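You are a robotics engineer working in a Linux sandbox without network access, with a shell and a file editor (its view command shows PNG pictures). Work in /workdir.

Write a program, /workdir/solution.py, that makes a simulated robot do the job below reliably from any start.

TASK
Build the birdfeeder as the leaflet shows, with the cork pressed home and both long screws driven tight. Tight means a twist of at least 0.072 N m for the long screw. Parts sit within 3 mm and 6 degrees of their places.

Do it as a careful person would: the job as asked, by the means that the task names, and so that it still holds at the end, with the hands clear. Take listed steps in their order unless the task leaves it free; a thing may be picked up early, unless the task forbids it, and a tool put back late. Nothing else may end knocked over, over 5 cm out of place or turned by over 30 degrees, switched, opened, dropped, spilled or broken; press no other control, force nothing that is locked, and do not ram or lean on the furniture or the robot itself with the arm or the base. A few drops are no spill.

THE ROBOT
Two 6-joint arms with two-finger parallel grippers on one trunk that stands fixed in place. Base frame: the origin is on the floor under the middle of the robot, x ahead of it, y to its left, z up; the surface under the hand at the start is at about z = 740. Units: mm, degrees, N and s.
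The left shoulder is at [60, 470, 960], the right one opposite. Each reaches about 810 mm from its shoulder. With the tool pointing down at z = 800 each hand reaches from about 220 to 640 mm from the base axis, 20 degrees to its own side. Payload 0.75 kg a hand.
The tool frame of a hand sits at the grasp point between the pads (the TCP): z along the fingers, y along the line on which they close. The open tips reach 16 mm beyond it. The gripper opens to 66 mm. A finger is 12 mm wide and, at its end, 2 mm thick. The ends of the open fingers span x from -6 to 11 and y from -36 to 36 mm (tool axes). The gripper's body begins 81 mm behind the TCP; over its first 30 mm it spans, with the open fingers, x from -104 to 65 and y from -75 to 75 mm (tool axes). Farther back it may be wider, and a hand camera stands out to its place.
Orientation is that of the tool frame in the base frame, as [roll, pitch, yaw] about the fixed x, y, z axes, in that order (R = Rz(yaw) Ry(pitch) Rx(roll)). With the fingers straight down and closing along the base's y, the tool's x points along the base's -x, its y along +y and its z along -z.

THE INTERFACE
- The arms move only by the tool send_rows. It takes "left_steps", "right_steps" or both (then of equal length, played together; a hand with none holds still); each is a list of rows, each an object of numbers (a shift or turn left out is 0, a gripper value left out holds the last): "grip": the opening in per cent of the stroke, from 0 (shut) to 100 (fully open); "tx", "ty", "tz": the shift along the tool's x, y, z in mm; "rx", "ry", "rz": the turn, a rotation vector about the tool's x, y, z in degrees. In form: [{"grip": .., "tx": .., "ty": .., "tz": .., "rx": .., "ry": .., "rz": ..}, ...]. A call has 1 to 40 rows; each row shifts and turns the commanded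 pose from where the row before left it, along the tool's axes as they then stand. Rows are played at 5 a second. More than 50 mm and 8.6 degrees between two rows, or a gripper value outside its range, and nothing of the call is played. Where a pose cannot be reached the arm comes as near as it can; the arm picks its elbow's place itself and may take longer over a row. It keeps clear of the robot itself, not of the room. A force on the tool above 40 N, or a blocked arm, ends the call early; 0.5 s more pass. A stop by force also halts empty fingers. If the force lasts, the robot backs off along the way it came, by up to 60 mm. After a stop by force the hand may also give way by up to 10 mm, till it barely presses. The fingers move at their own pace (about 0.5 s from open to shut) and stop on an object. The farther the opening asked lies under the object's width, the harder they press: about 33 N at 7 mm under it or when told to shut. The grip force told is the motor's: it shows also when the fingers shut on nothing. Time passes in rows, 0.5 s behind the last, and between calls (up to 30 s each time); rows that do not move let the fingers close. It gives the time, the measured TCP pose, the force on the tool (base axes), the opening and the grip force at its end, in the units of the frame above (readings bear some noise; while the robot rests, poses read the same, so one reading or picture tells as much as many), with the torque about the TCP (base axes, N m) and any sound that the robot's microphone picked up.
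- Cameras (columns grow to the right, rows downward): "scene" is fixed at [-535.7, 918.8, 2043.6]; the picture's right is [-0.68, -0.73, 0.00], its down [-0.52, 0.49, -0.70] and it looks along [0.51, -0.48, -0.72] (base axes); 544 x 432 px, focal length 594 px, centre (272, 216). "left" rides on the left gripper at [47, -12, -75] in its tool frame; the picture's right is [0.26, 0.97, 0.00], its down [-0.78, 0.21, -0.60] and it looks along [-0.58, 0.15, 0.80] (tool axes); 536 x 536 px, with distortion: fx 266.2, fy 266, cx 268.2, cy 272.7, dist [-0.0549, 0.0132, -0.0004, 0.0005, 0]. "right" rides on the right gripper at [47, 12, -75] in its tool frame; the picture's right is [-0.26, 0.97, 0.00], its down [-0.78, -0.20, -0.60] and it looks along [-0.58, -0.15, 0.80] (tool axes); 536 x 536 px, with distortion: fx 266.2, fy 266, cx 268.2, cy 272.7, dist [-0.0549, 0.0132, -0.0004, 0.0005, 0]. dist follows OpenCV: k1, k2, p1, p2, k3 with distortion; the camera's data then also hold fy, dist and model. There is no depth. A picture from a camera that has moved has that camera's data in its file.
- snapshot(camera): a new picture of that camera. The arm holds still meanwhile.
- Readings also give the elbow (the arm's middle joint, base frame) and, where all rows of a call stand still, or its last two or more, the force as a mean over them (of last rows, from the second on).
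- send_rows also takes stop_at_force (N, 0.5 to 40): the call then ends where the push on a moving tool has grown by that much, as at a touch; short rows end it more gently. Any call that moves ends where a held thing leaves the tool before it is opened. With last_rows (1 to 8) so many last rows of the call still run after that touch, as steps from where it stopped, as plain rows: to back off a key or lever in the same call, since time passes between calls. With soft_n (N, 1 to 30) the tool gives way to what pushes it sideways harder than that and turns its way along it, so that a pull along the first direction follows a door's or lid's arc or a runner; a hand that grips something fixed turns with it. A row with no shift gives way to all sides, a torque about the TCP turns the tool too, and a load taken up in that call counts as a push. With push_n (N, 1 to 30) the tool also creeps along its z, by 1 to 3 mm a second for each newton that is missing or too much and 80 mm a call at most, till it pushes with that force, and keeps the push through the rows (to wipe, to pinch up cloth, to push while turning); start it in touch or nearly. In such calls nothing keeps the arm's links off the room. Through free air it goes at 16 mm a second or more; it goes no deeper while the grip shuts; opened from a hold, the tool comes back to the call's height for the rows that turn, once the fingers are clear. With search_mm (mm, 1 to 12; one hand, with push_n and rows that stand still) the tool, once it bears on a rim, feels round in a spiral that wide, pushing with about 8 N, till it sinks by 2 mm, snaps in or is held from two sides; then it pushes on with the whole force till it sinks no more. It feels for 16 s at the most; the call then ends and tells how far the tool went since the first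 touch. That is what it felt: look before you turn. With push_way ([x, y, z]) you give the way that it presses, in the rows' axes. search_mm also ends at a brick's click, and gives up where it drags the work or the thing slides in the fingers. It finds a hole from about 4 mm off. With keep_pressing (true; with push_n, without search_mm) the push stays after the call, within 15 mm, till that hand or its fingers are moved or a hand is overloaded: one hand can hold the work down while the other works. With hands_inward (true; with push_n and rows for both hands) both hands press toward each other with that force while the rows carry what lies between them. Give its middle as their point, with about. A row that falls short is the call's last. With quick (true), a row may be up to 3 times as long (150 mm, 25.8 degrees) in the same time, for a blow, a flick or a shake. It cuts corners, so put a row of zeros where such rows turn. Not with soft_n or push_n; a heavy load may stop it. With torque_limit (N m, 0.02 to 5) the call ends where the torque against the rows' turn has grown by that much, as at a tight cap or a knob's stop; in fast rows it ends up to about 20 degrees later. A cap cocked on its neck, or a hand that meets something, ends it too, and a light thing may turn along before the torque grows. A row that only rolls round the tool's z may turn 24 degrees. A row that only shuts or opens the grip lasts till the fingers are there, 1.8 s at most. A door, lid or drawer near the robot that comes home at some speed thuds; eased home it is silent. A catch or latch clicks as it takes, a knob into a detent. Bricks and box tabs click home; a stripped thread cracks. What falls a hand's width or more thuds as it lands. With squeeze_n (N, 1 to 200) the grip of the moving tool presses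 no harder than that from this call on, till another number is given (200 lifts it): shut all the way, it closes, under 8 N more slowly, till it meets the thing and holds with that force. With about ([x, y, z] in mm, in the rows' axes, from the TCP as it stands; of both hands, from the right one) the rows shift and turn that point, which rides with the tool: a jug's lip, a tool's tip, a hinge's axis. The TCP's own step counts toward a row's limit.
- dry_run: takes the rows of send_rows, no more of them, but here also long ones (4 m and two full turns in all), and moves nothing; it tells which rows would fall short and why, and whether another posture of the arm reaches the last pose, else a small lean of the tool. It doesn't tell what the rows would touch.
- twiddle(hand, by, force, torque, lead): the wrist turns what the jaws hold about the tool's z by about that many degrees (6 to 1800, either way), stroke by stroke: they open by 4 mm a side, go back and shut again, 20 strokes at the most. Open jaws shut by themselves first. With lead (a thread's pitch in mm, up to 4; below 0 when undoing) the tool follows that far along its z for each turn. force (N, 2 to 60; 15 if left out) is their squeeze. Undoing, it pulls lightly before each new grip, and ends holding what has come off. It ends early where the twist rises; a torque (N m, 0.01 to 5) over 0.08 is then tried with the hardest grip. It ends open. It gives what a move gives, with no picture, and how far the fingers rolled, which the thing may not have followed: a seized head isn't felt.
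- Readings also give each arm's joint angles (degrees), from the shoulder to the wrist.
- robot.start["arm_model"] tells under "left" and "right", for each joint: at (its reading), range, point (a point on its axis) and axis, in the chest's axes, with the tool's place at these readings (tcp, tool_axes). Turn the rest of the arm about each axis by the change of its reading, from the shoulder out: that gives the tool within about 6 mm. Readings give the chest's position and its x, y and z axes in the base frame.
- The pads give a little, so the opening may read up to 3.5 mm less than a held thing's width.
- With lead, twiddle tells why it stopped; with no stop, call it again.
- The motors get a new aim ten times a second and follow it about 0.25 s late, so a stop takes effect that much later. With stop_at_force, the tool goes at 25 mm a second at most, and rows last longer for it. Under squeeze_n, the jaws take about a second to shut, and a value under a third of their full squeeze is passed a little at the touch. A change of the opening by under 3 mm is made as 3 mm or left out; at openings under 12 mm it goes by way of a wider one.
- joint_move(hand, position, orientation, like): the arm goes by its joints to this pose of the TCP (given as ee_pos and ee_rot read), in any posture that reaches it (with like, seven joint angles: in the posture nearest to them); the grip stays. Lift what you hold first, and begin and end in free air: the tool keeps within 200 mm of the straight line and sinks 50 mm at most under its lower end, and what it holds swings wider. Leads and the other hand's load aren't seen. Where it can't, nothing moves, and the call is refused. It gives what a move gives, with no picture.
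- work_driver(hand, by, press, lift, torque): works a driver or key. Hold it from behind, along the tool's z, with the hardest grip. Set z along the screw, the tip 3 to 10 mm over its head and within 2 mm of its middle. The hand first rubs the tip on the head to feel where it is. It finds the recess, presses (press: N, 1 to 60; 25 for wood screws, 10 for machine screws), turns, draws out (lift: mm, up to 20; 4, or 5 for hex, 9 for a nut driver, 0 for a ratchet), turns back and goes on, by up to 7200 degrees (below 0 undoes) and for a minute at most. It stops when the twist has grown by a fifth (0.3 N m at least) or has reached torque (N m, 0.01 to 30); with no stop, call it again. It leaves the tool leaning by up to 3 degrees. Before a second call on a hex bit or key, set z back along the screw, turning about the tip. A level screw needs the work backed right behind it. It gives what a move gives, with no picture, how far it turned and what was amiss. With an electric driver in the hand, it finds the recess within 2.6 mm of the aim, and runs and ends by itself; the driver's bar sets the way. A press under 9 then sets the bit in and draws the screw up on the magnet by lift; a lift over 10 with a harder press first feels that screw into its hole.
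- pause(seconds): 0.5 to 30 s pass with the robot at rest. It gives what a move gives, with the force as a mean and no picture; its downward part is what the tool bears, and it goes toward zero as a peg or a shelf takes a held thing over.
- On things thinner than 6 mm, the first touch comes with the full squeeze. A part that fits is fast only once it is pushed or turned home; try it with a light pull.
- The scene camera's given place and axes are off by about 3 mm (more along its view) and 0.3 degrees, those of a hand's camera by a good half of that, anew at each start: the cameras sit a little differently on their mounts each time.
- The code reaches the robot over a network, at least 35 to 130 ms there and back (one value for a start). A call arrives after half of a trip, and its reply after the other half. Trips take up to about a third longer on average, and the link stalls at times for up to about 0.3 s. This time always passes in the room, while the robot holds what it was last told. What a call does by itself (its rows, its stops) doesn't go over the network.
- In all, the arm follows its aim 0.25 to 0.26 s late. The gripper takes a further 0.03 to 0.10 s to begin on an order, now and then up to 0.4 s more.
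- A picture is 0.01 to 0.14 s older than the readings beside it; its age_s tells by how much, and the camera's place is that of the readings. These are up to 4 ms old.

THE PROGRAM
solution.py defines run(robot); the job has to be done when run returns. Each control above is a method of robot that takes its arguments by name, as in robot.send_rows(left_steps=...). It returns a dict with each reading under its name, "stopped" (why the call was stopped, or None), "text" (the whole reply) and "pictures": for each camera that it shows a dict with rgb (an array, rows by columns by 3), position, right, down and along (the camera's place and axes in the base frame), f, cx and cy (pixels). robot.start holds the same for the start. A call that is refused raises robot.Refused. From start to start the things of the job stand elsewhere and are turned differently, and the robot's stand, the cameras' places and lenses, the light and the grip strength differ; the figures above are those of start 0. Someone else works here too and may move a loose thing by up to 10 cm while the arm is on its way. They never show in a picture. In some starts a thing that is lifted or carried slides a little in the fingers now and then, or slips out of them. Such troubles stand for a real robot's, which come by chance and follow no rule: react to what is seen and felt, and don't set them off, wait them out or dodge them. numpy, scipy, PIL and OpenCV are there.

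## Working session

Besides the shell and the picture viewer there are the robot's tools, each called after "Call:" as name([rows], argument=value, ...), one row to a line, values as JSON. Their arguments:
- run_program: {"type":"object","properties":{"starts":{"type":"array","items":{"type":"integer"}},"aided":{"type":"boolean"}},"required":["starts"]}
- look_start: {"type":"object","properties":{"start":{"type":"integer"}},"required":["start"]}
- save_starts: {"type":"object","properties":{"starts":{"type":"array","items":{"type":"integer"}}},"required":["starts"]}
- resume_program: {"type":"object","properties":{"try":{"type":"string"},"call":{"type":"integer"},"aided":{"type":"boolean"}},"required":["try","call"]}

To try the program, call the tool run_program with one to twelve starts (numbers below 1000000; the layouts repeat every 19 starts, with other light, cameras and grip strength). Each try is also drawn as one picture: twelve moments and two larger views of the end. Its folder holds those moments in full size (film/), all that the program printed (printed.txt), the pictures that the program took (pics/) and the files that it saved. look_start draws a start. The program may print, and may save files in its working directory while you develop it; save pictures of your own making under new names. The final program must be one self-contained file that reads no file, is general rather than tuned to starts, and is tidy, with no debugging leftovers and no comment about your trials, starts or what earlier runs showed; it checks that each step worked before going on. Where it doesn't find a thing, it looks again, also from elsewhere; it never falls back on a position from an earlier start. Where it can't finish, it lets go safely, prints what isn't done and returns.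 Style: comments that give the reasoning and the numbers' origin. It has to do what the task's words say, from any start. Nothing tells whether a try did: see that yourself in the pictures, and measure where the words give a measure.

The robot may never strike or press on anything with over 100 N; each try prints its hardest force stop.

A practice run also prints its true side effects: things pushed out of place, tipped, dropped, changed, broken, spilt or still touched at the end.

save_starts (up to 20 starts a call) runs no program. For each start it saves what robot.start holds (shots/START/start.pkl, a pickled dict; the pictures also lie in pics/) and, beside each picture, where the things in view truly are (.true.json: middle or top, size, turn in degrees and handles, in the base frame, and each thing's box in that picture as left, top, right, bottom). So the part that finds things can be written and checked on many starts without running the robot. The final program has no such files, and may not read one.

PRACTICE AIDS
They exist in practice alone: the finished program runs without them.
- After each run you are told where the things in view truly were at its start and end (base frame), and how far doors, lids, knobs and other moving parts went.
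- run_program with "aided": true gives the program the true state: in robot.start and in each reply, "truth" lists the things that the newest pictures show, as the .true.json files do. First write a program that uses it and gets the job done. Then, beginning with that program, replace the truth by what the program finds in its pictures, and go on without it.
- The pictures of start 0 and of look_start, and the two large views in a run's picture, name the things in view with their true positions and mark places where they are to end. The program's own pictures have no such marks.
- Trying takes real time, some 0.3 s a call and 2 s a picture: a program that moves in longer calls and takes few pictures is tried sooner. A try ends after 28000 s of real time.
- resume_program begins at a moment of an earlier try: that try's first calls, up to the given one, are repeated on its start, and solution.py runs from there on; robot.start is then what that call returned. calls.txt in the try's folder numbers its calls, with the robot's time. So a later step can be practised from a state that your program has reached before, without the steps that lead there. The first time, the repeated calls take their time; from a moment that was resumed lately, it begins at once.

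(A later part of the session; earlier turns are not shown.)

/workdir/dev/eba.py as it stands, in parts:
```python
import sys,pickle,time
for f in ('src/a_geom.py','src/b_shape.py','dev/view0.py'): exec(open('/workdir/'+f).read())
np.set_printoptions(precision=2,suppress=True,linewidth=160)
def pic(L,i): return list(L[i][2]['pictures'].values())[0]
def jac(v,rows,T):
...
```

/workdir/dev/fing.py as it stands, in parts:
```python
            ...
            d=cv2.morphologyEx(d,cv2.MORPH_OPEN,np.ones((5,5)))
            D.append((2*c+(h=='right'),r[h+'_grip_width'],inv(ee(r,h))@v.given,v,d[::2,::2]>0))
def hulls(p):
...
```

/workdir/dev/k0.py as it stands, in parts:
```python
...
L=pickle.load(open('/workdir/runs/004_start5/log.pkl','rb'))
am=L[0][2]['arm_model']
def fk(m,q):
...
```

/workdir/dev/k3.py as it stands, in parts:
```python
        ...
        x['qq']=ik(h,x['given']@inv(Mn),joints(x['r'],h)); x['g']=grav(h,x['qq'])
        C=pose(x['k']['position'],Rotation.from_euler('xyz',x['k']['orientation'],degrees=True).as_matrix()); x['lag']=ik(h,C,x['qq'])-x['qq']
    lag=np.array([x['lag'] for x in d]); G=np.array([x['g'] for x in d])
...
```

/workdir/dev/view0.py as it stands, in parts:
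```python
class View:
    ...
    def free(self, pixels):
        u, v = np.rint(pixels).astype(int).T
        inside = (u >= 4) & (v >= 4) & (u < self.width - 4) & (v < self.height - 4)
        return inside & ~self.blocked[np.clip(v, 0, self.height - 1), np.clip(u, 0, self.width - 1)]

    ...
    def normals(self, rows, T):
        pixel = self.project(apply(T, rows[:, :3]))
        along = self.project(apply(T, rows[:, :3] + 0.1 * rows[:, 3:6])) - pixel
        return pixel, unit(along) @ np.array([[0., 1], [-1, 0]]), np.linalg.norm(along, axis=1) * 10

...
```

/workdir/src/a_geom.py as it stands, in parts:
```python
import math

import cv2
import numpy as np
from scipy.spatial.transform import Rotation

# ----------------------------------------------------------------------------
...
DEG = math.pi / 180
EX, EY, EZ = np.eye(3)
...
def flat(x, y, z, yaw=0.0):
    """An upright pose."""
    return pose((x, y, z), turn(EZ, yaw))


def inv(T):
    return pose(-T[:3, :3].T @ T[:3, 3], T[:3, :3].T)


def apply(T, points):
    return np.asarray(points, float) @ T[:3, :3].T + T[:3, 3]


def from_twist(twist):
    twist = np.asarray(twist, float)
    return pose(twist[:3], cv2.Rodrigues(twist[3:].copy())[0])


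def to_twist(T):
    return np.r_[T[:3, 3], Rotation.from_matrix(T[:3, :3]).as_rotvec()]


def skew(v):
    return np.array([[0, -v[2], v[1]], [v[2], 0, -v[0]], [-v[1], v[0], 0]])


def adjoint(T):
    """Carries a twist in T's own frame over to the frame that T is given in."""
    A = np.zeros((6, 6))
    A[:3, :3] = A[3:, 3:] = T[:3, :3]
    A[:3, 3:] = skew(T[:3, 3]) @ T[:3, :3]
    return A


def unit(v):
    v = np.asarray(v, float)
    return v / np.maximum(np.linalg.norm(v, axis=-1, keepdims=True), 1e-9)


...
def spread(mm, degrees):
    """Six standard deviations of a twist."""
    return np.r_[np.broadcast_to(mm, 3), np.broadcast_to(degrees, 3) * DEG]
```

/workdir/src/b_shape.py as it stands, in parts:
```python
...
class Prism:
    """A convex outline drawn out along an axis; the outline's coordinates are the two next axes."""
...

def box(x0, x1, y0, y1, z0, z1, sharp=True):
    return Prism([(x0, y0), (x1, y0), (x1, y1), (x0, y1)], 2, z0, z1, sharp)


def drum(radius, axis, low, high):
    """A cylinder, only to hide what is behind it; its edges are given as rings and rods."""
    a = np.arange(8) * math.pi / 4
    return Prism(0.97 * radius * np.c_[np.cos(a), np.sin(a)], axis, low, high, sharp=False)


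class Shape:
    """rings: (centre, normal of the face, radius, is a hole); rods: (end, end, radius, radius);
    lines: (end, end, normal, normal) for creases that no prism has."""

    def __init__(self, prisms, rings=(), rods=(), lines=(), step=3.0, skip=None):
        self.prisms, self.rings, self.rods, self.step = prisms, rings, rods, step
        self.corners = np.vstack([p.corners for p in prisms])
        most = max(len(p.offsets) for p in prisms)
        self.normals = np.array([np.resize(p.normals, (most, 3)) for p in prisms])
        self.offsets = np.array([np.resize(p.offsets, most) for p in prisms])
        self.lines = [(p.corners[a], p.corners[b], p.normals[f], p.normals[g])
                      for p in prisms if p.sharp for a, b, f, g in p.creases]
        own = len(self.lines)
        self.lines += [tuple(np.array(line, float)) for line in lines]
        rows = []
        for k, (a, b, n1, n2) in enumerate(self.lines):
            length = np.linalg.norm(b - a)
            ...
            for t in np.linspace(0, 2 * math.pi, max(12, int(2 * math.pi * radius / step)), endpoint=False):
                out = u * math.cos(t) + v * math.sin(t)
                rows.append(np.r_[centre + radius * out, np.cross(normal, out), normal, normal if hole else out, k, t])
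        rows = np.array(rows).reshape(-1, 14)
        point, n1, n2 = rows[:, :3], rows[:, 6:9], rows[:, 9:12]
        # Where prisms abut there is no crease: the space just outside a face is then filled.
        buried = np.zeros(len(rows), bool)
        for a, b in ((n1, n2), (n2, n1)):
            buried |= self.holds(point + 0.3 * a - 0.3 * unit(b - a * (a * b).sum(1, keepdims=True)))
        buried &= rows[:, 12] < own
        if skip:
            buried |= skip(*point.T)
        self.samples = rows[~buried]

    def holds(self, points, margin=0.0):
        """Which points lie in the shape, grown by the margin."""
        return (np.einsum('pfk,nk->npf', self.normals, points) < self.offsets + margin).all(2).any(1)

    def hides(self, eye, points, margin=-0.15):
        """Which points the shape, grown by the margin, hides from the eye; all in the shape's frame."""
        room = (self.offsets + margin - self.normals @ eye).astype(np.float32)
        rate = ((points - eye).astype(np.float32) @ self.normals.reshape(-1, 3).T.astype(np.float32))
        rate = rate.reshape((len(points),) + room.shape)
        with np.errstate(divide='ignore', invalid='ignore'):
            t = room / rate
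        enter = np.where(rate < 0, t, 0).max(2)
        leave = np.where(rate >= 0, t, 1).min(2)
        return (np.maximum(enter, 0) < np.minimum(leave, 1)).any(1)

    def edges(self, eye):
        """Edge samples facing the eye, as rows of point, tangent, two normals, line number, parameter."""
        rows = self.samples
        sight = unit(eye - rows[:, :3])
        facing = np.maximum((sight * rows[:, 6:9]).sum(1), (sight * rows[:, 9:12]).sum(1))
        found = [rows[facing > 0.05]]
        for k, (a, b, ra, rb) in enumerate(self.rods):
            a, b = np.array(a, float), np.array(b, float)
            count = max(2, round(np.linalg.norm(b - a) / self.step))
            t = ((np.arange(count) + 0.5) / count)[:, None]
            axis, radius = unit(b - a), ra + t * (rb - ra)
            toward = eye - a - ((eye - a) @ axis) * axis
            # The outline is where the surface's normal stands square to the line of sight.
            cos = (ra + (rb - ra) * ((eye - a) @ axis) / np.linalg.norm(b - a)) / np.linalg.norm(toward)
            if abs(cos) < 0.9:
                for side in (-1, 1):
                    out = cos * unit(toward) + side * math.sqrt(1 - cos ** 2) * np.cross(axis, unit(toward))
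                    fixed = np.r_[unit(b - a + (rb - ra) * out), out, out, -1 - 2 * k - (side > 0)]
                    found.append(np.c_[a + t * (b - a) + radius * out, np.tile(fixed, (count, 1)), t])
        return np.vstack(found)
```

View /workdir/tmp/a.png

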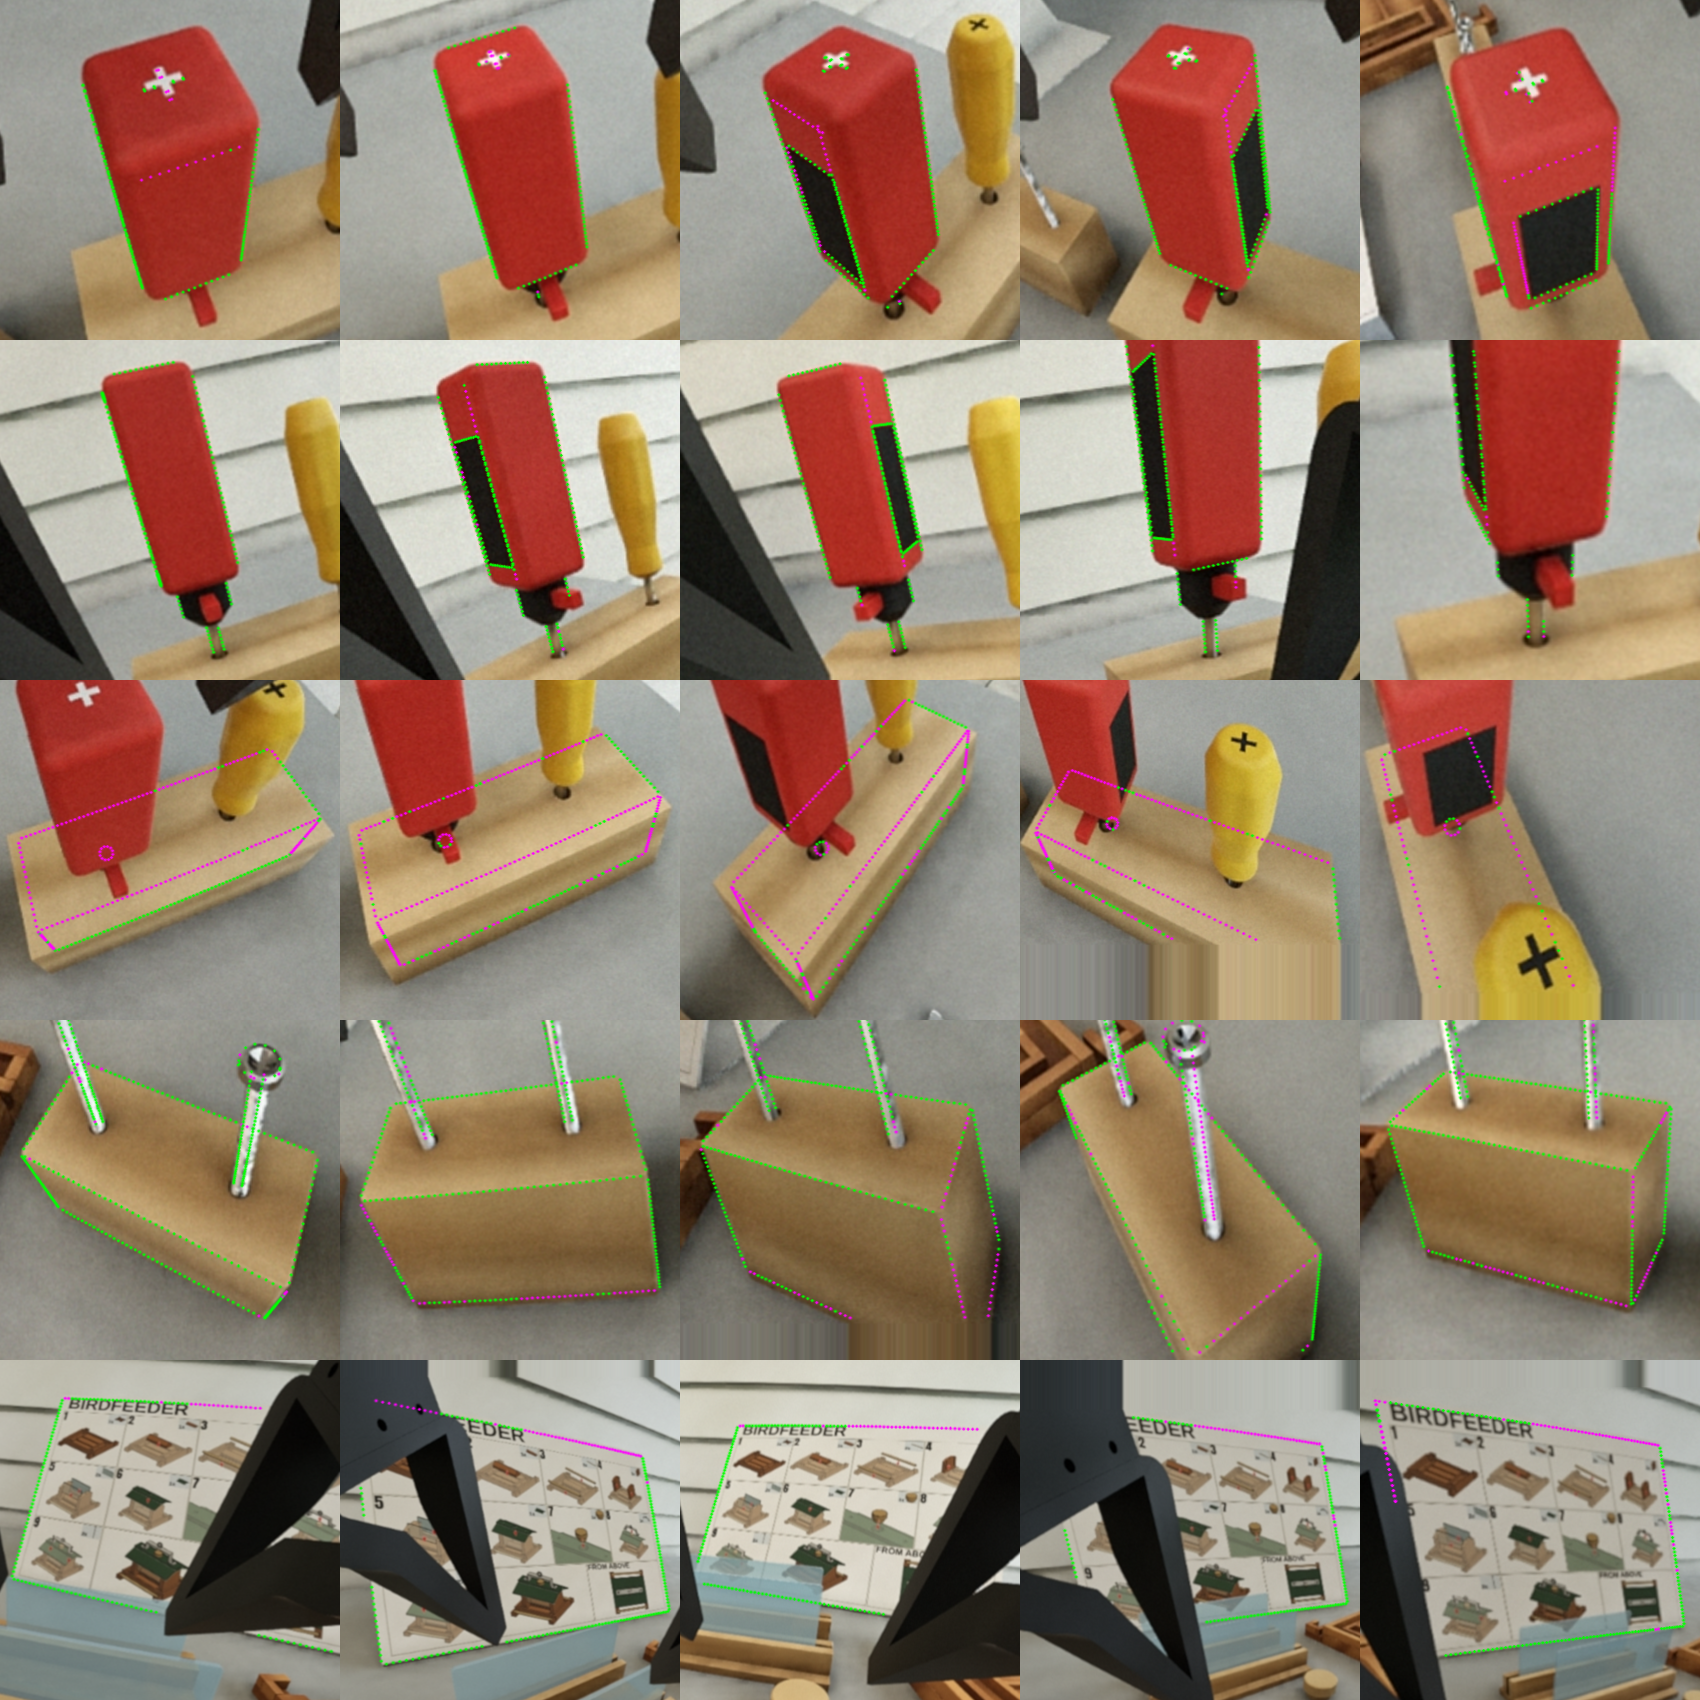

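```bash
cd /workdir && python - <<'EOF'
s=open('src/a_geom.py').read()
s=s.replace("import math\n\nimport cv2\nimport numpy as np\nfrom scipy.spatial.transform import Rotation\n","import itertools\nimport math\n\nimport cv2\nimport numpy as np\nfrom scipy.spatial import ConvexHull\nfrom scipy.spatial.transform import Rotation\n")
s=s.replace('''def to_twist(T):
    return np.r_[T[:3, 3], Rotation.from_matrix(T[:3, :3]).as_rotvec()]
''','''def to_twist(T):
    R = T[:3, :3]
    axis = np.array([R[2, 1] - R[1, 2], R[0, 2] - R[2, 0], R[1, 0] - R[0, 1]]) / 2
    sin, cos = np.linalg.norm(axis), (np.trace(R) - 1) / 2
    if cos < -0.9:
        return np.r_[T[:3, 3], Rotation.from_matrix(R).as_rotvec()]
    return np.concatenate([T[:3, 3], axis * math.atan2(sin, cos) / max(sin, 1e-12)])
''')
s=s.replace('''def from_twist(twist):''','''def shifted(T, by):
    return pose(T[:3, 3] + by, T[:3, :3])


def from_twist(twist):''')
open('src/a_geom.py','w').write(s)
s=open('src/b_shape.py').read()
s=s.replace('''def box(''','''class Hull:
    """The convex hull of some points; it hides and obstructs, but is never looked for."""
    sharp = False

    def __init__(self, points):
        self.corners = np.array(points, float)
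        hull = ConvexHull(self.corners)
        planes = np.unique(hull.equations.round(4), axis=0)
        self.normals, self.offsets = planes[:, :3], -planes[:, 3]
        self.creases = {tuple(sorted(pair)) for face in hull.simplices for pair in itertools.combinations(face, 2)}


def box(''')
s=s.replace('''def drum(radius, axis, low, high):
    """A cylinder, only to hide what is behind it; its edges are given as rings and rods."""
    a = np.arange(8) * math.pi / 4
    return Prism(0.97 * radius * np.c_[np.cos(a), np.sin(a)], axis, low, high, sharp=False)
''','''def drum(radius, axis, low, high, centre=(0, 0)):
    """A cylinder; its edges are given as rings and rods."""
    a = np.arange(12) * math.pi / 6
    return Prism(0.98 * radius * np.c_[np.cos(a), np.sin(a)] + centre, axis, low, high, sharp=False)
''')
s=s.replace('''    """rings: (centre, normal of the face, radius, is a hole); rods: (end, end, radius, radius);
    lines: (end, end, normal, normal) for creases that no prism has."""''','''    """rings: (centre, normal of the face, radius, is a hole).
    rods: (end, end, radius, radius) and, for a rounded edge, the way that it faces.
    lines: (end, end, normal, normal) for edges that no prism has."""''')
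s=s.replace('''        most = max(len(p.offsets) for p in prisms)
''','''        self.middle = (self.corners.min(0) + self.corners.max(0)) / 2
        self.half = np.ptp(self.corners, axis=0) / 2
        self.radius = np.linalg.norm(self.corners - self.middle, axis=1).max()
        wire = np.vstack([np.linspace(a, b, 2 + int(np.linalg.norm(b - a) / 5))
                          for p in prisms for a, b in (p.corners[list(c[:2])] for c in p.creases)])
        self.wire = wire[np.unique(np.rint(wire / 2), axis=0, return_index=True)[1]]
        most = max(len(p.offsets) for p in prisms)
''')
s=s.replace('''    def holds(self, points, margin=0.0):
        """Which points lie in the shape, grown by the margin."""
        return (np.einsum('pfk,nk->npf', self.normals, points) < self.offsets + margin).all(2).any(1)
''','''    def distance(self, points):
        """How far the points lie outside the shape at least; below zero inside."""
        beyond = self.normals.reshape(-1, 3) @ points.T - self.offsets.reshape(-1, 1)
        return beyond.reshape(self.offsets.shape + (-1,)).max(1).min(0)

    def near(self, points, reach):
        return points[(np.abs(points - self.middle) < self.half + reach).all(1)]
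''')
s=s.replace("buried |= self.holds(point + 0.3 * a - 0.3 * unit(b - a * (a * b).sum(1, keepdims=True)))","buried |= self.distance(point + 0.3 * a - 0.3 * unit(b - a * (a * b).sum(1, keepdims=True))) < 0")
s=s.replace("for k, (a, b, ra, rb) in enumerate(self.rods):","for k, (a, b, ra, rb, *faces) in enumerate(self.rods):")
s=s.replace('''                    fixed = np.r_''','''                    if faces and out @ unit(faces[0]) < math.sqrt(0.5):
                        continue
                    fixed = np.r_''')
s=s.replace('''        room = (self.offsets + margin - self.normals @ eye).astype(np.float32)
        rate = ((points - eye).astype(np.float32) @ self.normals.reshape(-1, 3).T.astype(np.float32))
        rate = rate.reshape((len(points),) + room.shape)
        with np.errstate(divide='ignore', invalid='ignore'):
            t = room / rate
        enter = np.where(rate < 0, t, 0).max(2)
        leave = np.where(rate >= 0, t, 1).min(2)
        return (np.maximum(enter, 0) < np.minimum(leave, 1)).any(1)
''','''        sight = points - eye
        closest = np.clip(sight @ (self.middle - eye) / (sight * sight).sum(1), 0, 1)
        hidden = np.linalg.norm(eye + closest[:, None] * sight - self.middle, axis=1) < self.radius + 1
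        if hidden.any():
            room = (self.offsets + margin - self.normals @ eye).astype(np.float32)[..., None]
            rate = self.normals.astype(np.float32) @ sight[hidden].T.astype(np.float32)
            with np.errstate(divide='ignore', invalid='ignore'):
                t = room / rate
            enter = np.where(rate < 0, t, 0).max(1)
            leave = np.where(rate >= 0, t, 1).min(1)
            hidden[hidden] = (np.maximum(enter, 0) < np.minimum(leave, 1)).any(0)
        return hidden
''')
s+='''

def gap(a, Ta, b, Tb, enough=25.0):
    """The room between two shapes, up to enough. Two convex bodies meet with an edge in the other."""
    between = inv(Ta) @ Tb
    if np.linalg.norm(apply(between, b.middle) - a.middle) > a.radius + b.radius + enough:
        return enough
    for shape, other, T in ((a, b, between), (b, a, inv(between))):
        points = shape.near(apply(T, other.wire), max(enough, 0))
        if len(points):
            enough = min(enough, shape.distance(points).min())
    return enough
'''
open('src/b_shape.py','w').write(s)
EOF
cat > src/c_parts.py <<'EOF'


# ----------------------------------------------------------------------------
# The kit. Sizes are in mm, measured in close pictures of the parts. A thing's frame lies in the
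# middle of its underside as it stands, with x along the feeder's ridge (a perch's: on its axis).
# ----------------------------------------------------------------------------
TABLE = 740.0
SIGNS = (-1, 1)
FLOOR = 16.0                     # the tray's floor
GABLE_X = 75.0                   # gables and screws stand this far from the middle
RIDGE = FLOOR + 100 + 17.8       # floor, gable and ridge board
FOOT = 2.2                       # the hanger's foot
SCREW_LENGTH, SCREW_HEAD = 132.0, 4.0


def on_table(x, y, z):
    """Edges on the table are lost in their own shadow."""
    return z < 0.5


def base_shape():
    prisms = [box(-110, 110, -75, 75, 0, FLOOR)]
    for s in SIGNS:
        prisms += [box(-110, 110, s * 67, s * 75, FLOOR, 28), box(s * 102, s * 110, -67, 67, FLOOR, 28),
                   box(s * 59.5, s * 65.5, -56.5, 56.5, FLOOR, 25), box(s * 84.5, s * 90.5, -56.5, 56.5, FLOOR, 25),
                   box(-59.5, 59.5, s * 20.8, s * 25.2, FLOOR, 21)]
        for t in SIGNS:
            prisms += [box(s * 65.5, s * 84.5, t * 50.5, t * 56.5, FLOOR, 25), box(s * 86, s * 110, t * 75, t * 107.3, 0, 10),
                       box(s * 86, s * 110, t * 80.7, t * 87.5, 10, 20), box(s * 86, s * 110, t * 100.5, t * 107.3, 10, 20),
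                       box(s * 103, s * 110, t * 87.5, t * 100.5, 10, 20)]
    return Shape(prisms, [((s * GABLE_X, 0, FLOOR), EZ, 2.7, True) for s in SIGNS], skip=on_table)


def gable_shape():
    """The grooves, 4.4 wide and 6 deep, are in the +x face."""
    def outline(*ys):
        return [(ys[-1], 0), (ys[0], 0)] + [(y, min(100, 100 - 0.462 * (abs(y) - 22))) for y in ys]

    prisms = [Prism(outline(-50, -22, 22, 50), 0, -9, 3), Prism(outline(-34, -22, 22, 34), 0, 3, 9)]
    for s in SIGNS:
        prisms += [Prism(outline(s * 38.4, s * 50), 0, 3, 9), box(3, 9, s * 34, s * 38.4, 0, 22.5)]
    return Shape(prisms, [((0, 0, 100), EZ, 3.35, True)], step=2.5)


def roof_shape():
    prisms = [box(-110, 110, -22, 22, 24.2, 42)]
    prisms += [Prism([(s * 22, 24.2), (s * 73.9, 0), (s * 74, 6.7), (s * 22, 31.1)], 0, -110, 110) for s in SIGNS]
    return Shape(prisms, [((x, 0, 42), EZ, r, True) for x, r in ((-GABLE_X, 3.7), (0, 13.5), (GABLE_X, 3.7))])


def hanger_shape():
    prisms, rings = [box(-60.4, 60.4, -11.9, 11.9, 35.6, 37.6), drum(12.5, 1, -2.4, 2.4, (49.7, 0))], []
    for s in SIGNS:
        prisms += [box(s * 60.4, s * 62.4, -11.9, 11.9, 0, 37.6), box(s * 62.4, s * 88, -11.9, 11.9, 0, FOOT)]
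        rings += [((s * GABLE_X, 0, FOOT), EZ, 3.5, True), ((0, s * 2.4, 49.7), s * EY, 12.5, False),
                  ((0, s * 2.4, 49.7), s * EY, 7.9, True)]
    return Shape(prisms, rings, step=2)


def driver_shape():
    """From the bit's tip up: shaft, nose with the way bar, rounded body with a black pad on each x face."""
    c, r = 14.8, 6.2
    prisms = [Prism([(20.7, c), (c, 20.7), (-c, 20.7), (-20.7, c), (-20.7, -c), (-c, -20.7), (c, -20.7), (20.7, -c)],
                    2, 101, 207.5, False),
              drum(14, 2, 78, 101), drum(3, 2, 0, 78), box(-4.5, 4.5, -24, 0, 79, 90, False)]
    rods, lines = [((0, 0, 84), (0, 0, 100), 14.1, 14.1), ((0, 0, 8), (0, 0, 72), 3.1, 3.1)], []
    for s, t in itertools.product(SIGNS, SIGNS):
        z = 154.2 + t * (53.8 - r)
        rods += [((s * c, t * c, 100.4 + r), (s * c, t * c, 208 - r), r, r, (s, t, 0)),
                 ((s * c, -c, z), (s * c, c, z), r, r, (s, 0, t)), ((-c, s * c, z), (c, s * c, z), r, r, (0, s, t))]
        lines += [((s * 21, t * 13.6, 114.2), (s * 21, t * 13.6, 178.5), s * EX, s * EX),
                  ((s * 21, -13.6, 146.3 + t * 32.2), (s * 21, 13.6, 146.3 + t * 32.2), s * EX, s * EX)]
    return Shape(prisms, (), rods, lines, step=2.5)


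def pane_rack_shape():
    rails = [box(-84.8, 84.8, s * 30 + t * 2.4, s * 30 + t * 10, 7.6, 27.8) for s in SIGNS for t in SIGNS]
    return Shape([box(-84.8, 84.8, -49.7, 49.7, 0, 7.6)] + rails, skip=on_table)


def perch_rack_shape():
    prisms = [box(-62.3, 62.3, -5.8, 5.8, 0, 4.8)]
    for s in SIGNS:
        prisms += [box(s * 62.3, s * 78, -45, 45, 0, 9.7)]
        prisms += [box(s * 62.3, s * 78, c + t * 7.2, c + t * 11.6, 9.7, 15.7) for c in (-28.2, 28.2) for t in SIGNS]
    return Shape(prisms, skip=on_table)


class Kind:
    """colour: its class in colours(). mass: kg, from its volume. symmetry: the turn about z that leaves it
    the same. lift: how far it must rise to come clear of a rack. rests: poses in which it lies on the table."""

    def __init__(self, name, shape, colour, mass=0.0, symmetry=180, lift=25, rests=(np.eye(4),)):
        self.name, self.shape, self.colour, self.mass = name, shape, colour, mass
        self.symmetry, self.lift, self.rests = symmetry, lift, rests


BASE = Kind('base', base_shape(), 'wood', 0.35)
WEDGE = Kind('wedge', Shape([Prism([(-20, 0), (20, 0), (20, 12.7), (0, 31.8), (-20, 12.7)], 0, -59, 59)], step=2), 'wood', 0.05)
PERCH = Kind('perch', Shape([drum(6, 0, -102, 102)], [((s * 102, 0, 0), s * EX, 6, False) for s in SIGNS],
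                            [((-102, 0, 0), (102, 0, 0), 6, 6)], step=2),
             'pale', 0.015, rests=(pose((0, 0, 6)), pose((0, 0, 15.7))))
GABLE = Kind('gable', gable_shape(), 'wood', 0.09, symmetry=360)
PANE = Kind('pane', Shape([box(-71.4, 71.4, -1.5, 1.5, 0, 68)], step=2.5,
                          skip=lambda x, y, z: (np.abs(x) > 68) & (np.abs(z - 34) > 31)), 'blue', 0.035, lift=32)
ROOF = Kind('roof', roof_shape(), 'green', 0.2)
CORK = Kind('cork', Shape([drum(17, 2, 12, 23.3), drum(11.3, 2, 0, 12)],
                          [((0, 0, 23.2), EZ, 16.9, False), ((0, 0, 12.3), -EZ, 16.9, False)],
                          [((0, 0, 13), (0, 0, 22), 17, 17)], step=1.5), 'pale', 0.005, symmetry=15)
HANGER = Kind('hanger', hanger_shape(), 'grey', 0.1)
SCREW = Kind('screw', Shape([drum(2, 2, 0, 128), drum(4.5, 2, 128, 132)],
                            [((0, 0, 131.8), EZ, 4.4, False), ((0, 0, 128), -EZ, 4.4, False)],
                            [((0, 0, 2), (0, 0, 127), 2, 2), ((0, 0, 128), (0, 0, 132), 4.5, 4.5)], step=2),
             'grey', 0.013, symmetry=15, lift=68)
DRIVER = Kind('driver', driver_shape(), 'red', 0.3, symmetry=360, lift=66)
PANE_RACK = Kind('pane rack', pane_rack_shape(), 'pale')
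PERCH_RACK = Kind('perch rack', perch_rack_shape(), 'pale')
SCREW_BLOCK = Kind('screw block', Shape([box(-46, 46, -20.3, 20.3, 0, 62)], skip=on_table), 'pale')
DRIVER_BLOCK = Kind('driver block', Shape([box(-96, 96, -32, 32, 0, 70)],
                                          [((s * 41.5, 0, 70), EZ, 4, True) for s in SIGNS], skip=on_table), 'pale')
HAND_DRIVER = Kind('hand driver', Shape([drum(18, 2, 90, 197), drum(3, 2, 70, 90)]), 'pale')
LEAFLET = Kind('leaflet', Shape([Prism([(-96, 0), (96, 0), (57, 265)], 0, -210, 210, False)], step=6,
                                lines=[((s * 211, -93, 5), (s * 211, 55, 261), (0, -0.87, 0.5), s * EX) for s in SIGNS]
                                + [((-211, -93.5, 4.5), (211, -93.5, 4.5), (0, -0.87, 0.5), (0, -0.87, 0.5))]),
               'grey', symmetry=360)

# Where the leaflet puts each part, in the base's frame.
SEATS = {
    WEDGE: [flat(0, 0, FLOOR)],
    PERCH: [flat(0, s * 94, 16) for s in SIGNS],
    GABLE: [flat(-GABLE_X, 0, FLOOR), flat(GABLE_X, 0, FLOOR, 180)],
    PANE: [flat(0, s * 36.2, FLOOR + 22.5) for s in SIGNS],
    ROOF: [flat(0, 0, RIDGE - 42)],
    CORK: [flat(0, 0, RIDGE - 12)],
    HANGER: [flat(0, 0, RIDGE)],
    SCREW: [flat(s * GABLE_X, 0, FLOOR) for s in SIGNS],
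}
EOF
cat > src/d_arm.py <<'EOF'


# ----------------------------------------------------------------------------
# Belief: one Kalman filter over the arms' hidden errors and the poses of all things.
# ----------------------------------------------------------------------------
class Belief:
    """Each member owns a block of the state and has locate(): its pose in the room, and how a change
    of the state twists that pose (in the room's axes)."""
    SIZE = 204  # two arms of 30 numbers, and up to 24 things of 6

    def __init__(self):
        self.P = np.zeros((self.SIZE, self.SIZE))
        self.members, self.used = [], 0

    def enter(self, member, deviations):
        member.block = slice(self.used, self.used + len(deviations))
        self.used += len(deviations)
        self.members.append(member)
        self.reset(member.block, deviations)

    def reset(self, block, deviations):
        self.P[block, :] = self.P[:, block] = 0
        self.loosen(block, deviations)

    def loosen(self, block, deviations):
        self.P[block, block] += np.diag(np.square(deviations))

    def relative(self, a, b):
        """b's pose in a's frame (the room's if a is None), and how the state twists it in b's own axes."""
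        T, J = b.locate()
        Ta, Ja = a.locate() if a else (np.eye(4), 0)
        return inv(Ta) @ T, adjoint(inv(T)) @ (J - Ja)

    def doubt(self, a, b):
        G = self.relative(a, b)[1]
        return G @ self.P @ G.T

    def learn(self, a, b, T, weight, pull=0.0):
        """Takes in that b's pose in a's frame is T, twisted by what solves weight @ twist = pull."""
        total = np.zeros(self.SIZE)
        for _ in range(3):
            now, G = self.relative(a, b)
            PG = self.P @ G.T
            gain = PG @ np.linalg.inv(np.eye(6) + weight @ G @ PG)
            step = gain @ (pull + weight @ (to_twist(inv(now) @ T) + G @ total)) - total
            total += step
            for member in self.members:
                member.nudge(step[member.block])
            if np.abs((G @ step)[3:]).max() < 0.3 * DEG:
                break
        self.P -= gain @ weight @ PG.T
        self.P = (self.P + self.P.T) / 2


class Thing:
    """Its pose is kept in its parent's frame: the room (None), a hand, or the thing that it sits in."""

    def __init__(self, belief, kind, T, deviations, parent=None):
        self.belief, self.kind, self.shape, self.T, self.parent = belief, kind, kind.shape, T, parent
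        self.seat = None
        belief.enter(self, deviations)

    def nudge(self, step):
        if step.any():
            self.T = self.T @ from_twist(step)

    def pose(self):
        return self.parent.pose() @ self.T if self.parent else self.T

    def locate(self):
        T, J = self.parent.locate() if self.parent else (np.eye(4), np.zeros((6, Belief.SIZE)))
        T = T @ self.T
        J[:, self.block] += adjoint(T)
        return T, J

    def pass_to(self, parent, deviations):
        """Changes the parent and keeps the pose, which the change disturbs by about the deviations."""
        self.T, G = self.belief.relative(parent, self)
        P = self.belief.P
        P[self.block, :] = G @ P
        P[:, self.block] = P @ G.T
        self.parent = parent
        self.belief.loosen(self.block, deviations)

    def put(self, parent, T, deviations):
        self.parent, self.T = parent, T
        self.belief.reset(self.block, deviations)


# ----------------------------------------------------------------------------
# The arms. Link lengths and joint ranges are those of robot.start["arm_model"].
# ----------------------------------------------------------------------------
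UPPER_ARM, FOREARM, WRIST = np.array([60.0, 0, 300]), 300.0, 199.8
LOWEST, HIGHEST = np.array([-175, -104, 2, -175, 8, -175]), np.array([175, 70, 178, 175, 126, 175])
REACH = 594.0  # of 606: closer to the stretched arm the elbow swings far for every millimetre
TIP = np.array([3.5, 0, 16])  # the middle of the fingers' ends
OPENING = 66.0

# The gripper in the tool frame, from the task's figures and from its outline in the hand cameras.
# A finger's y counts outward from its pad.
FINGER = ([(x, y, 16) for x in (-1.2, 8.7) for y in (0, 1.5)] + [(-23, 5.5, -53), (-23, 27, -53), (20, 5, -37), (20, 22, -37)],
          [(x, y, z) for x, z in ((19, -42), (26, -45), (28, -52), (20, -75), (-30, -75), (-30, -64), (-23, -53))
           for y in (6.5, 26.5)])
GRIPPER_BODY = [box(-38, 28, -76, 76, -108, -75, False), box(-40, 30, -25, 25, -170, -108, False),
                box(-120, -40, -26, 26, -146, -89, False)]

# The stand's table-like top as the robot keeps clear of it, and each arm's turret on it.
STAND = Shape([box(-100, 175, -700, 700, 770, 837, False)] + [drum(95, 2, 837, 1000, (60, s * 470)) for s in SIGNS])
STAND_WIRE_REACH = 400


def rotation_y(a):
    c, s = math.cos(a), math.sin(a)
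    return np.array([[c, 0, s], [0, 1, 0], [-s, 0, c]])


def rotation_z(a):
    c, s = math.cos(a), math.sin(a)
    return np.array([[c, -s, 0], [s, c, 0], [0, 0, 1]])


class Arm:
    """q holds the six joint angles as they are read. The true arm differs by `error`: an offset and a
    scale error at each joint, a twist of the arm on its stand, one of the camera on the hand, and a
    small twist of the hand that changes with the posture and stands for everything else."""
    WANDER = spread(0.3, 0.04)
    DEVIATIONS = np.r_[0.7, 0.7, 0.7, 2.5, 2.5, 2.5, [0.12] * 6, spread(4, 0.2), spread(1.5, 0.2), WANDER]

    def __init__(self, belief, name, start):
        self.belief, self.name, self.side = belief, name, 1 if name == 'left' else -1
        self.shoulder = np.array([60.0, 470.0 * self.side, 960.0])
        self.error = np.zeros(30)
        belief.enter(self, self.DEVIATIONS)
        self.held, self.shapes = None, {}
        self.q = self.solve(self.reading(start), strict=False)
        self.width = start[name + '_grip_width']
        self.mount = inv(self.reading(start)) @ given_pose(start['pictures'][name])

    def reading(self, reply):
        axes = Rotation.from_euler('xyz', reply[self.name + '_ee_rot'], degrees=True).as_matrix()
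        return pose(reply[self.name + '_ee_pos'], axes)

    def links(self, q):
        """The ideal arm: its tool pose, and a point and the axis of each joint."""
        a = np.asarray(q) * DEG
        turret = rotation_z(-self.side * a[0])
        fore = turret @ rotation_y(a[1] + a[2])
        rolled = fore @ rotation_z(-self.side * a[3])
        hand = rolled @ rotation_y(a[4]) @ rotation_z(-self.side * a[5])
        elbow = self.shoulder + turret @ rotation_y(a[1]) @ UPPER_ARM
        wrist = elbow + FOREARM * fore[:, 2]
        points = np.array([self.shoulder, self.shoulder, elbow, wrist, wrist, wrist])
        axes = np.array([-self.side * EZ, turret[:, 1], turret[:, 1], -self.side * fore[:, 2], rolled[:, 1],
                         -self.side * hand[:, 2]])
        return pose(wrist + WRIST * hand[:, 2], hand), points, axes

    def solve(self, T, strict=True):
        """The ideal arm's joint angles, elbow up; None where the wrist is out of reach."""
        x, y, z = T[:3, 3] - WRIST * T[:3, 2] - self.shoulder
        span, upper = math.sqrt(x * x + y * y + z * z), math.hypot(60, 300)
        if strict and not 120 < span < REACH:
            return None
        azimuth, slope = math.atan2(y, x), math.atan2(math.hypot(x, y), z)
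        lower = slope - math.acos(min(1, (upper ** 2 + span ** 2 - FOREARM ** 2) / (2 * upper * span))) - math.atan2(60, 300)
        fore = slope + math.acos(min(1, (FOREARM ** 2 + span ** 2 - upper ** 2) / (2 * FOREARM * span)))
        R = (rotation_z(azimuth) @ rotation_y(fore)).T @ T[:3, :3]
        return np.array([-self.side * azimuth, lower, fore - lower, -self.side * math.atan2(R[1, 2], R[0, 2]),
                         math.acos(np.clip(R[2, 2], -1, 1)), -self.side * math.atan2(R[2, 1], -R[2, 0])]) / DEG

    def footing(self):
        return pose(self.shoulder) @ from_twist(self.error[12:18]) @ pose(-self.shoulder)

    def bent(self, q):
        return q + self.error[:6] + self.error[6:12] * q / 100

    def pose(self, q=None):
        """Where the tool truly is."""
        return self.footing() @ self.links(self.bent(self.q if q is None else q))[0] @ from_twist(self.error[24:])

    def joints_for(self, T, margin=3.0):
        """The readings at which the tool truly is at T, or None."""
        q = self.solve(inv(self.footing()) @ T @ inv(from_twist(self.error[24:])))
        if q is None:
            return None
        q = (q - self.error[:6]) / (1 + self.error[6:12] / 100)
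        return q if (q > LOWEST + margin).all() and (q < HIGHEST - margin).all() and abs(q[3]) < 120 else None

    def locate(self, q=None):
        q = self.q if q is None else q
        _, points, axes = self.links(self.bent(q))
        T, footing = self.pose(q), self.footing()
        joints = adjoint(footing) @ np.c_[np.cross(points, axes), axes].T * DEG
        J = np.zeros((6, Belief.SIZE))
        J[:, self.block] = np.c_[joints, joints * q / 100, adjoint(footing @ pose(self.shoulder)), np.zeros((6, 6)), adjoint(T)]
        return T, J

    def camera_on_hand(self):
        return self.mount @ from_twist(self.error[18:24])

    def nudge(self, step):
        self.error += step

    def moved_to(self, q):
        """What was learnt of the posture's own error fades over some 40 degrees of joint travel."""
        keep = math.exp(-np.linalg.norm(q - self.q) / 40)
        block = slice(self.block.stop - 6, self.block.stop)
        self.error[24:] *= keep
        self.belief.P[block, :] *= keep
        self.belief.P[:, block] *= keep
        self.belief.loosen(block, self.WANDER * math.sqrt(1 - keep ** 2))
        self.q = q

    def fingers(self, width):
        return [np.array(points) * (1, s, 1) + (0, s * width / 2, 0) for s in SIGNS for points in FINGER]

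    def gripper(self, width=None):
        width = int(round(self.width if width is None else width))
        if width not in self.shapes:
            camera = box(28, 65, -12 * self.side - 14, -12 * self.side + 14, -98, -67, False)
            self.shapes[width] = Shape([Hull(points) for points in self.fingers(width)] + GRIPPER_BODY + [camera])
        return self.shapes[width]

    def bones(self, q):
        """Points along the upper arm, forearm and wrist; the links are some 40 mm thick around them."""
        T, points, _ = self.links(self.bent(q))
        return np.vstack([np.linspace(points[1], points[2], 6)[2:], np.linspace(points[2], points[3], 11)[1:],
                          apply(T, (0, 0, -165))])
EOF
sed -i '/^STAND_WIRE_REACH/d' src/d_arm.py
cat > src/e_view.py <<'EOF'


# ----------------------------------------------------------------------------
# Pictures: a thing's pose is measured by laying its shape's edges on the picture's edges.
# ----------------------------------------------------------------------------
def given_pose(picture):
    axes = np.c_[picture['right'], picture['down'], picture['along']]
    return pose(picture['position'], Rotation.from_matrix(axes).as_matrix())


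class Lens:
    def __init__(self, picture):
        self.size = np.asarray(picture['rgb']).shape[1::-1]
        self.focal = np.array([picture['f'], picture.get('fy', picture['f'])], float)
        self.centre = np.array([picture['cx'], picture['cy']], float)
        self.dist = np.array(picture.get('dist', np.zeros(5)), float)

    def project(self, points):
        z = np.maximum(points[:, 2], 1.0)
        x, y = np.clip(points[:, 0] / z, -2, 2), np.clip(points[:, 1] / z, -2, 2)
        k1, k2, p1, p2, k3 = self.dist
        r2 = x * x + y * y
        gain = 1 + r2 * (k1 + r2 * (k2 + r2 * k3))
        return np.stack([x * gain + 2 * p1 * x * y + p2 * (r2 + 2 * x * x),
                         y * gain + 2 * p2 * x * y + p1 * (r2 + 2 * y * y)], 1) * self.focal + self.centre


class Edges:
    """Samples of a shape's edges as a camera sees them from the pose T."""

    def __init__(self, lens, rows, T, step):
        self.rows = rows
        points = apply(T, rows[:, :3])
        self.pixel = lens.project(points)
        flow = np.stack([lens.project(points + 0.01 * T[:3, k]) - self.pixel for k in range(3)], 1) * 100
        along = np.einsum('nk,nkp->np', rows[:, 3:6], flow)
        self.normal = unit(along) @ np.array([[0., 1], [-1, 0]])
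        across = np.einsum('nkp,np->nk', flow, self.normal)
        # Pixels across the edge for each unit of a twist in the shape's axes.
        self.J = np.c_[across, np.cross(rows[:, :3], across)]
        # Samples closer than 4 pixels share their noise.
        self.share = np.minimum(np.linalg.norm(along, axis=1) * step / 4, 1.5)
        self.zoom = np.linalg.norm(across, axis=1)

    def weights(self, trust):
        """A sample scatters by 0.6 pixels; a whole line is off by 0.15 pixels and 0.08 mm besides."""
        weight = trust * self.share / 0.6 ** 2
        line = np.unique(self.rows[:, 12], return_inverse=True)[1]
        return weight / (1 + np.bincount(line, weight)[line] * (0.15 ** 2 + (0.08 * self.zoom) ** 2))


class Viewpoint:
    """A hand's camera at the joint angles q, with the picture's area that its own fingers cover."""

    def __init__(self, arm, lens, q, width):
        self.arm, self.lens, self.q = arm, lens, q
        self.blocked = np.ones(lens.size[::-1], np.uint8)
        self.blocked[4:-4, 4:-4] = 0
        to_camera = inv(arm.camera_on_hand())
        for points in arm.fingers(width):
            # Grown by 1.2 mm for the camera's uncertain place on the hand.
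            seen = apply(to_camera, np.vstack([points + s * 1.2 * axis for s in SIGNS for axis in (EX, EY, EZ)]))
            outline = cv2.convexHull((seen[:, :2] / np.maximum(seen[:, 2:], 3)).astype(np.float32))[:, 0]
            outline = np.linspace(outline, np.roll(outline, -1, 0), 5, endpoint=False, axis=1).reshape(-1, 2)
            outline = np.rint(lens.project(np.c_[outline, np.ones(len(outline))] * 10)).astype(np.int32)
            cv2.fillPoly(self.blocked, [outline], 1)
            cv2.polylines(self.blocked, [outline], True, 1, 5)

    def pose(self):
        return self.arm.pose(self.q) @ self.arm.camera_on_hand()

    def locate(self):
        T, J = self.arm.locate(self.q)
        T = T @ self.arm.camera_on_hand()
        J[:, self.arm.block.start + 18:self.arm.block.start + 24] += adjoint(T)
        return T, J

    def shows(self, points):
        """Which points, in the camera's frame, fall on the free part of the picture."""
        u, v = np.clip(np.rint(self.lens.project(points)).astype(int), 0, np.array(self.lens.size) - 1).T
        return (points[:, 2] > 10) & (self.blocked[v, u] == 0)

    def visible(self, shape, T, screens=(), stride=1):
        """The edge samples in sight; screens are other shapes with their poses in the camera's frame."""
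        eye = inv(T)[:3, 3]
        rows = shape.edges(eye)[::stride]
        rows = rows[self.shows(apply(T, rows[:, :3]))]
        lifted = rows[:, :3] + 0.4 * unit(eye - rows[:, :3]) + 0.2 * (rows[:, 6:9] + rows[:, 9:12])
        for other, To, margin in [(shape, T, -0.15)] + [(other, To, 0.3) for other, To in screens]:
            if len(rows):
                back = inv(To)
                keep = ~other.hides(back[:3, 3], apply(back @ T, lifted), margin)
                rows, lifted = rows[keep], lifted[keep]
        return rows


class Match:
    """A fitted pose in the camera's frame. weight and pull: the normal equations of the edges alone.
    support: the share of the expected edges that the picture shows there. length: those, in pixels."""

    def __init__(self, T, weight, pull, support, length):
        self.T, self.weight, self.pull, self.support, self.length = T, weight, pull, support, length


class View(Viewpoint):
    def __init__(self, arm, picture, q, width):
        super().__init__(arm, Lens(picture), q, width)
        self.image = cv2.GaussianBlur(np.asarray(picture['rgb'], np.float32), (0, 0), 0.6)
        # Most of a picture is plain, so its median slope is the camera's grain.
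        slope = np.linalg.norm(self.image[::4, 2::4] - self.image[::4, :-2:4][:, :self.image[:, 2::4].shape[1]], axis=2) / 2
        self.grain = float(np.median(slope[self.blocked[::4, 2::4] == 0]))

    def slopes(self, edges, reach):
        """The colour's slope across each sample, from -reach to reach pixels in half pixels."""
        steps = np.arange(-reach - 0.5, reach + 0.6, 0.5)
        along = edges.normal @ np.array([[0., 1], [-1, 0]])
        profile = 0
        for side in (-1.2, 0, 1.2):
            at = ((edges.pixel + side * along)[:, None] + steps[:, None] * edges.normal[:, None]).astype(np.float32)
            profile = profile + cv2.remap(self.image, at, None, cv2.INTER_CUBIC, borderMode=cv2.BORDER_REPLICATE) / 3
        return np.linalg.norm(profile[:, 2:] - profile[:, :-2], axis=2)

    def peaks(self, edges, reach):
        """The places of the slope's peaks across each sample, and how clearly each is an edge (0 to 1)."""
        slope = self.slopes(edges, reach + 0.5)
        before, here, after = slope[:, :-2], slope[:, 1:-1], slope[:, 2:]
        strength = np.where((here > before) & (here >= after), np.maximum(here - 1 - 1.2 * self.grain, 0), 0)
        offset = 0.25 * (before - after) / np.minimum(before - 2 * here + after, -1e-6)
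        return np.arange(-reach, reach + 0.1, 0.5) + np.clip(offset, -0.25, 0.25), strength / (strength + 6)

    def nearest(self, edges, tolerance):
        offset, clear = self.peaks(edges, int(2 * tolerance + 1))
        trust = clear / (1 + (offset / tolerance) ** 2) ** 2
        best = np.arange(len(trust)), trust.argmax(1)
        return offset[best], trust[best]

    def refine(self, shape, T, rows, expected, prior, tolerances):
        """Gauss-Newton steps; the prior holds what the edges leave free."""
        for tolerance in tolerances:
            edges = Edges(self.lens, rows, T, shape.step)
            offset, trust = self.nearest(edges, tolerance)
            weight = edges.weights(trust) * min(1, 0.8 / tolerance) ** 2
            H, pull = edges.J.T @ (weight[:, None] * edges.J), edges.J.T @ (weight * offset)
            step = np.linalg.solve(H + prior, pull - prior @ to_twist(inv(expected) @ T))
            T = T @ from_twist(step)
        shown = trust @ edges.share
        return Match(T, H, pull - H @ step, shown / max(edges.share.sum(), 1e-6), 4 * shown)

    def match(self, shape, expected, doubt, screens=(), guess=None, search=8.0):
        """The best fit near the expected pose, whose covariance is doubt. Parallel edges make many wrong
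        fits, so poses are drawn at random around the guess, up to some `search` pixels, and the best refined."""
        T = expected if guess is None else guess
        rows = self.visible(shape, T, screens)
        if len(rows) < 8:
            return None
        prior = np.linalg.inv(doubt + np.diag(spread(0.05, 0.02) ** 2))
        few = rows[::1 + len(rows) // 250]
        edges = Edges(self.lens, few, T, shape.step * len(rows) / len(few))
        moves = edges.J.T @ edges.J / len(few)
        scatter = np.linalg.inv(prior / 4 + moves / search ** 2)
        starts = [T]
        if np.trace(moves @ scatter) > 1.5 ** 2:
            starts += self.draw(edges, T, scatter, moves, int(3 * search))
            fits = [self.refine(shape, start, few, expected, prior, (2, 1.3, 0.8)) for start in starts]
            errors = [to_twist(inv(expected) @ fit.T) for fit in fits]
            # One standard deviation against the prior counts as much as a pixel and a half of edge.
            merit = [fit.length * len(rows) / len(few) - 1.5 * e @ prior @ e for fit, e in zip(fits, errors)]
            T = fits[int(np.argmax(merit))].T
            rows = self.visible(shape, T, screens)
        else:
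            T = self.refine(shape, T, few, expected, prior, (1.5,)).T
        return self.refine(shape, T, rows, expected, prior, (1, 0.7, 0.7)) if len(rows) >= 8 else None

    def draw(self, edges, T, scatter, moves, reach):
        """Up to five distinct poses that lay the samples on edges: a wide draw, then narrower ones."""
        clear = self.peaks(edges, reach)[1].astype(np.float32)
        random = np.random.default_rng(0)
        root = np.linalg.cholesky(scatter)
        wide = math.sqrt(np.trace(moves @ scatter))
        twists = random.standard_normal((2500, 6)) @ root.T * random.uniform(0.3, 1, (2500, 1))
        for blur, count in ((max(0.25 * wide, 1), 12), (1.0, 5)):
            table = cv2.GaussianBlur(cv2.dilate(clear, np.ones((1, 1 + 2 * int(blur)))), (0, 1), 2 * blur)
            place = np.clip(np.rint(2 * (twists @ edges.J.T + reach)).astype(int), 0, table.shape[1] - 1)
            order = np.argsort(-(table[np.arange(len(table)), place] @ edges.share))
            twists, best = twists[order], []
            while len(best) < count and len(twists):
                best.append(twists[0])
                twists = twists[np.einsum('ni,ij,nj->n', twists - best[-1], moves, twists - best[-1]) > (1.5 * blur) ** 2]
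            narrow = np.linalg.cholesky(np.linalg.inv(np.linalg.inv(scatter) + moves / blur ** 2))
            twists = np.repeat(best, 150, 0) + random.standard_normal((150 * len(best), 6)) @ narrow.T
        return [T @ from_twist(twist) for twist in best]
EOF
```

```text
(no output)
```

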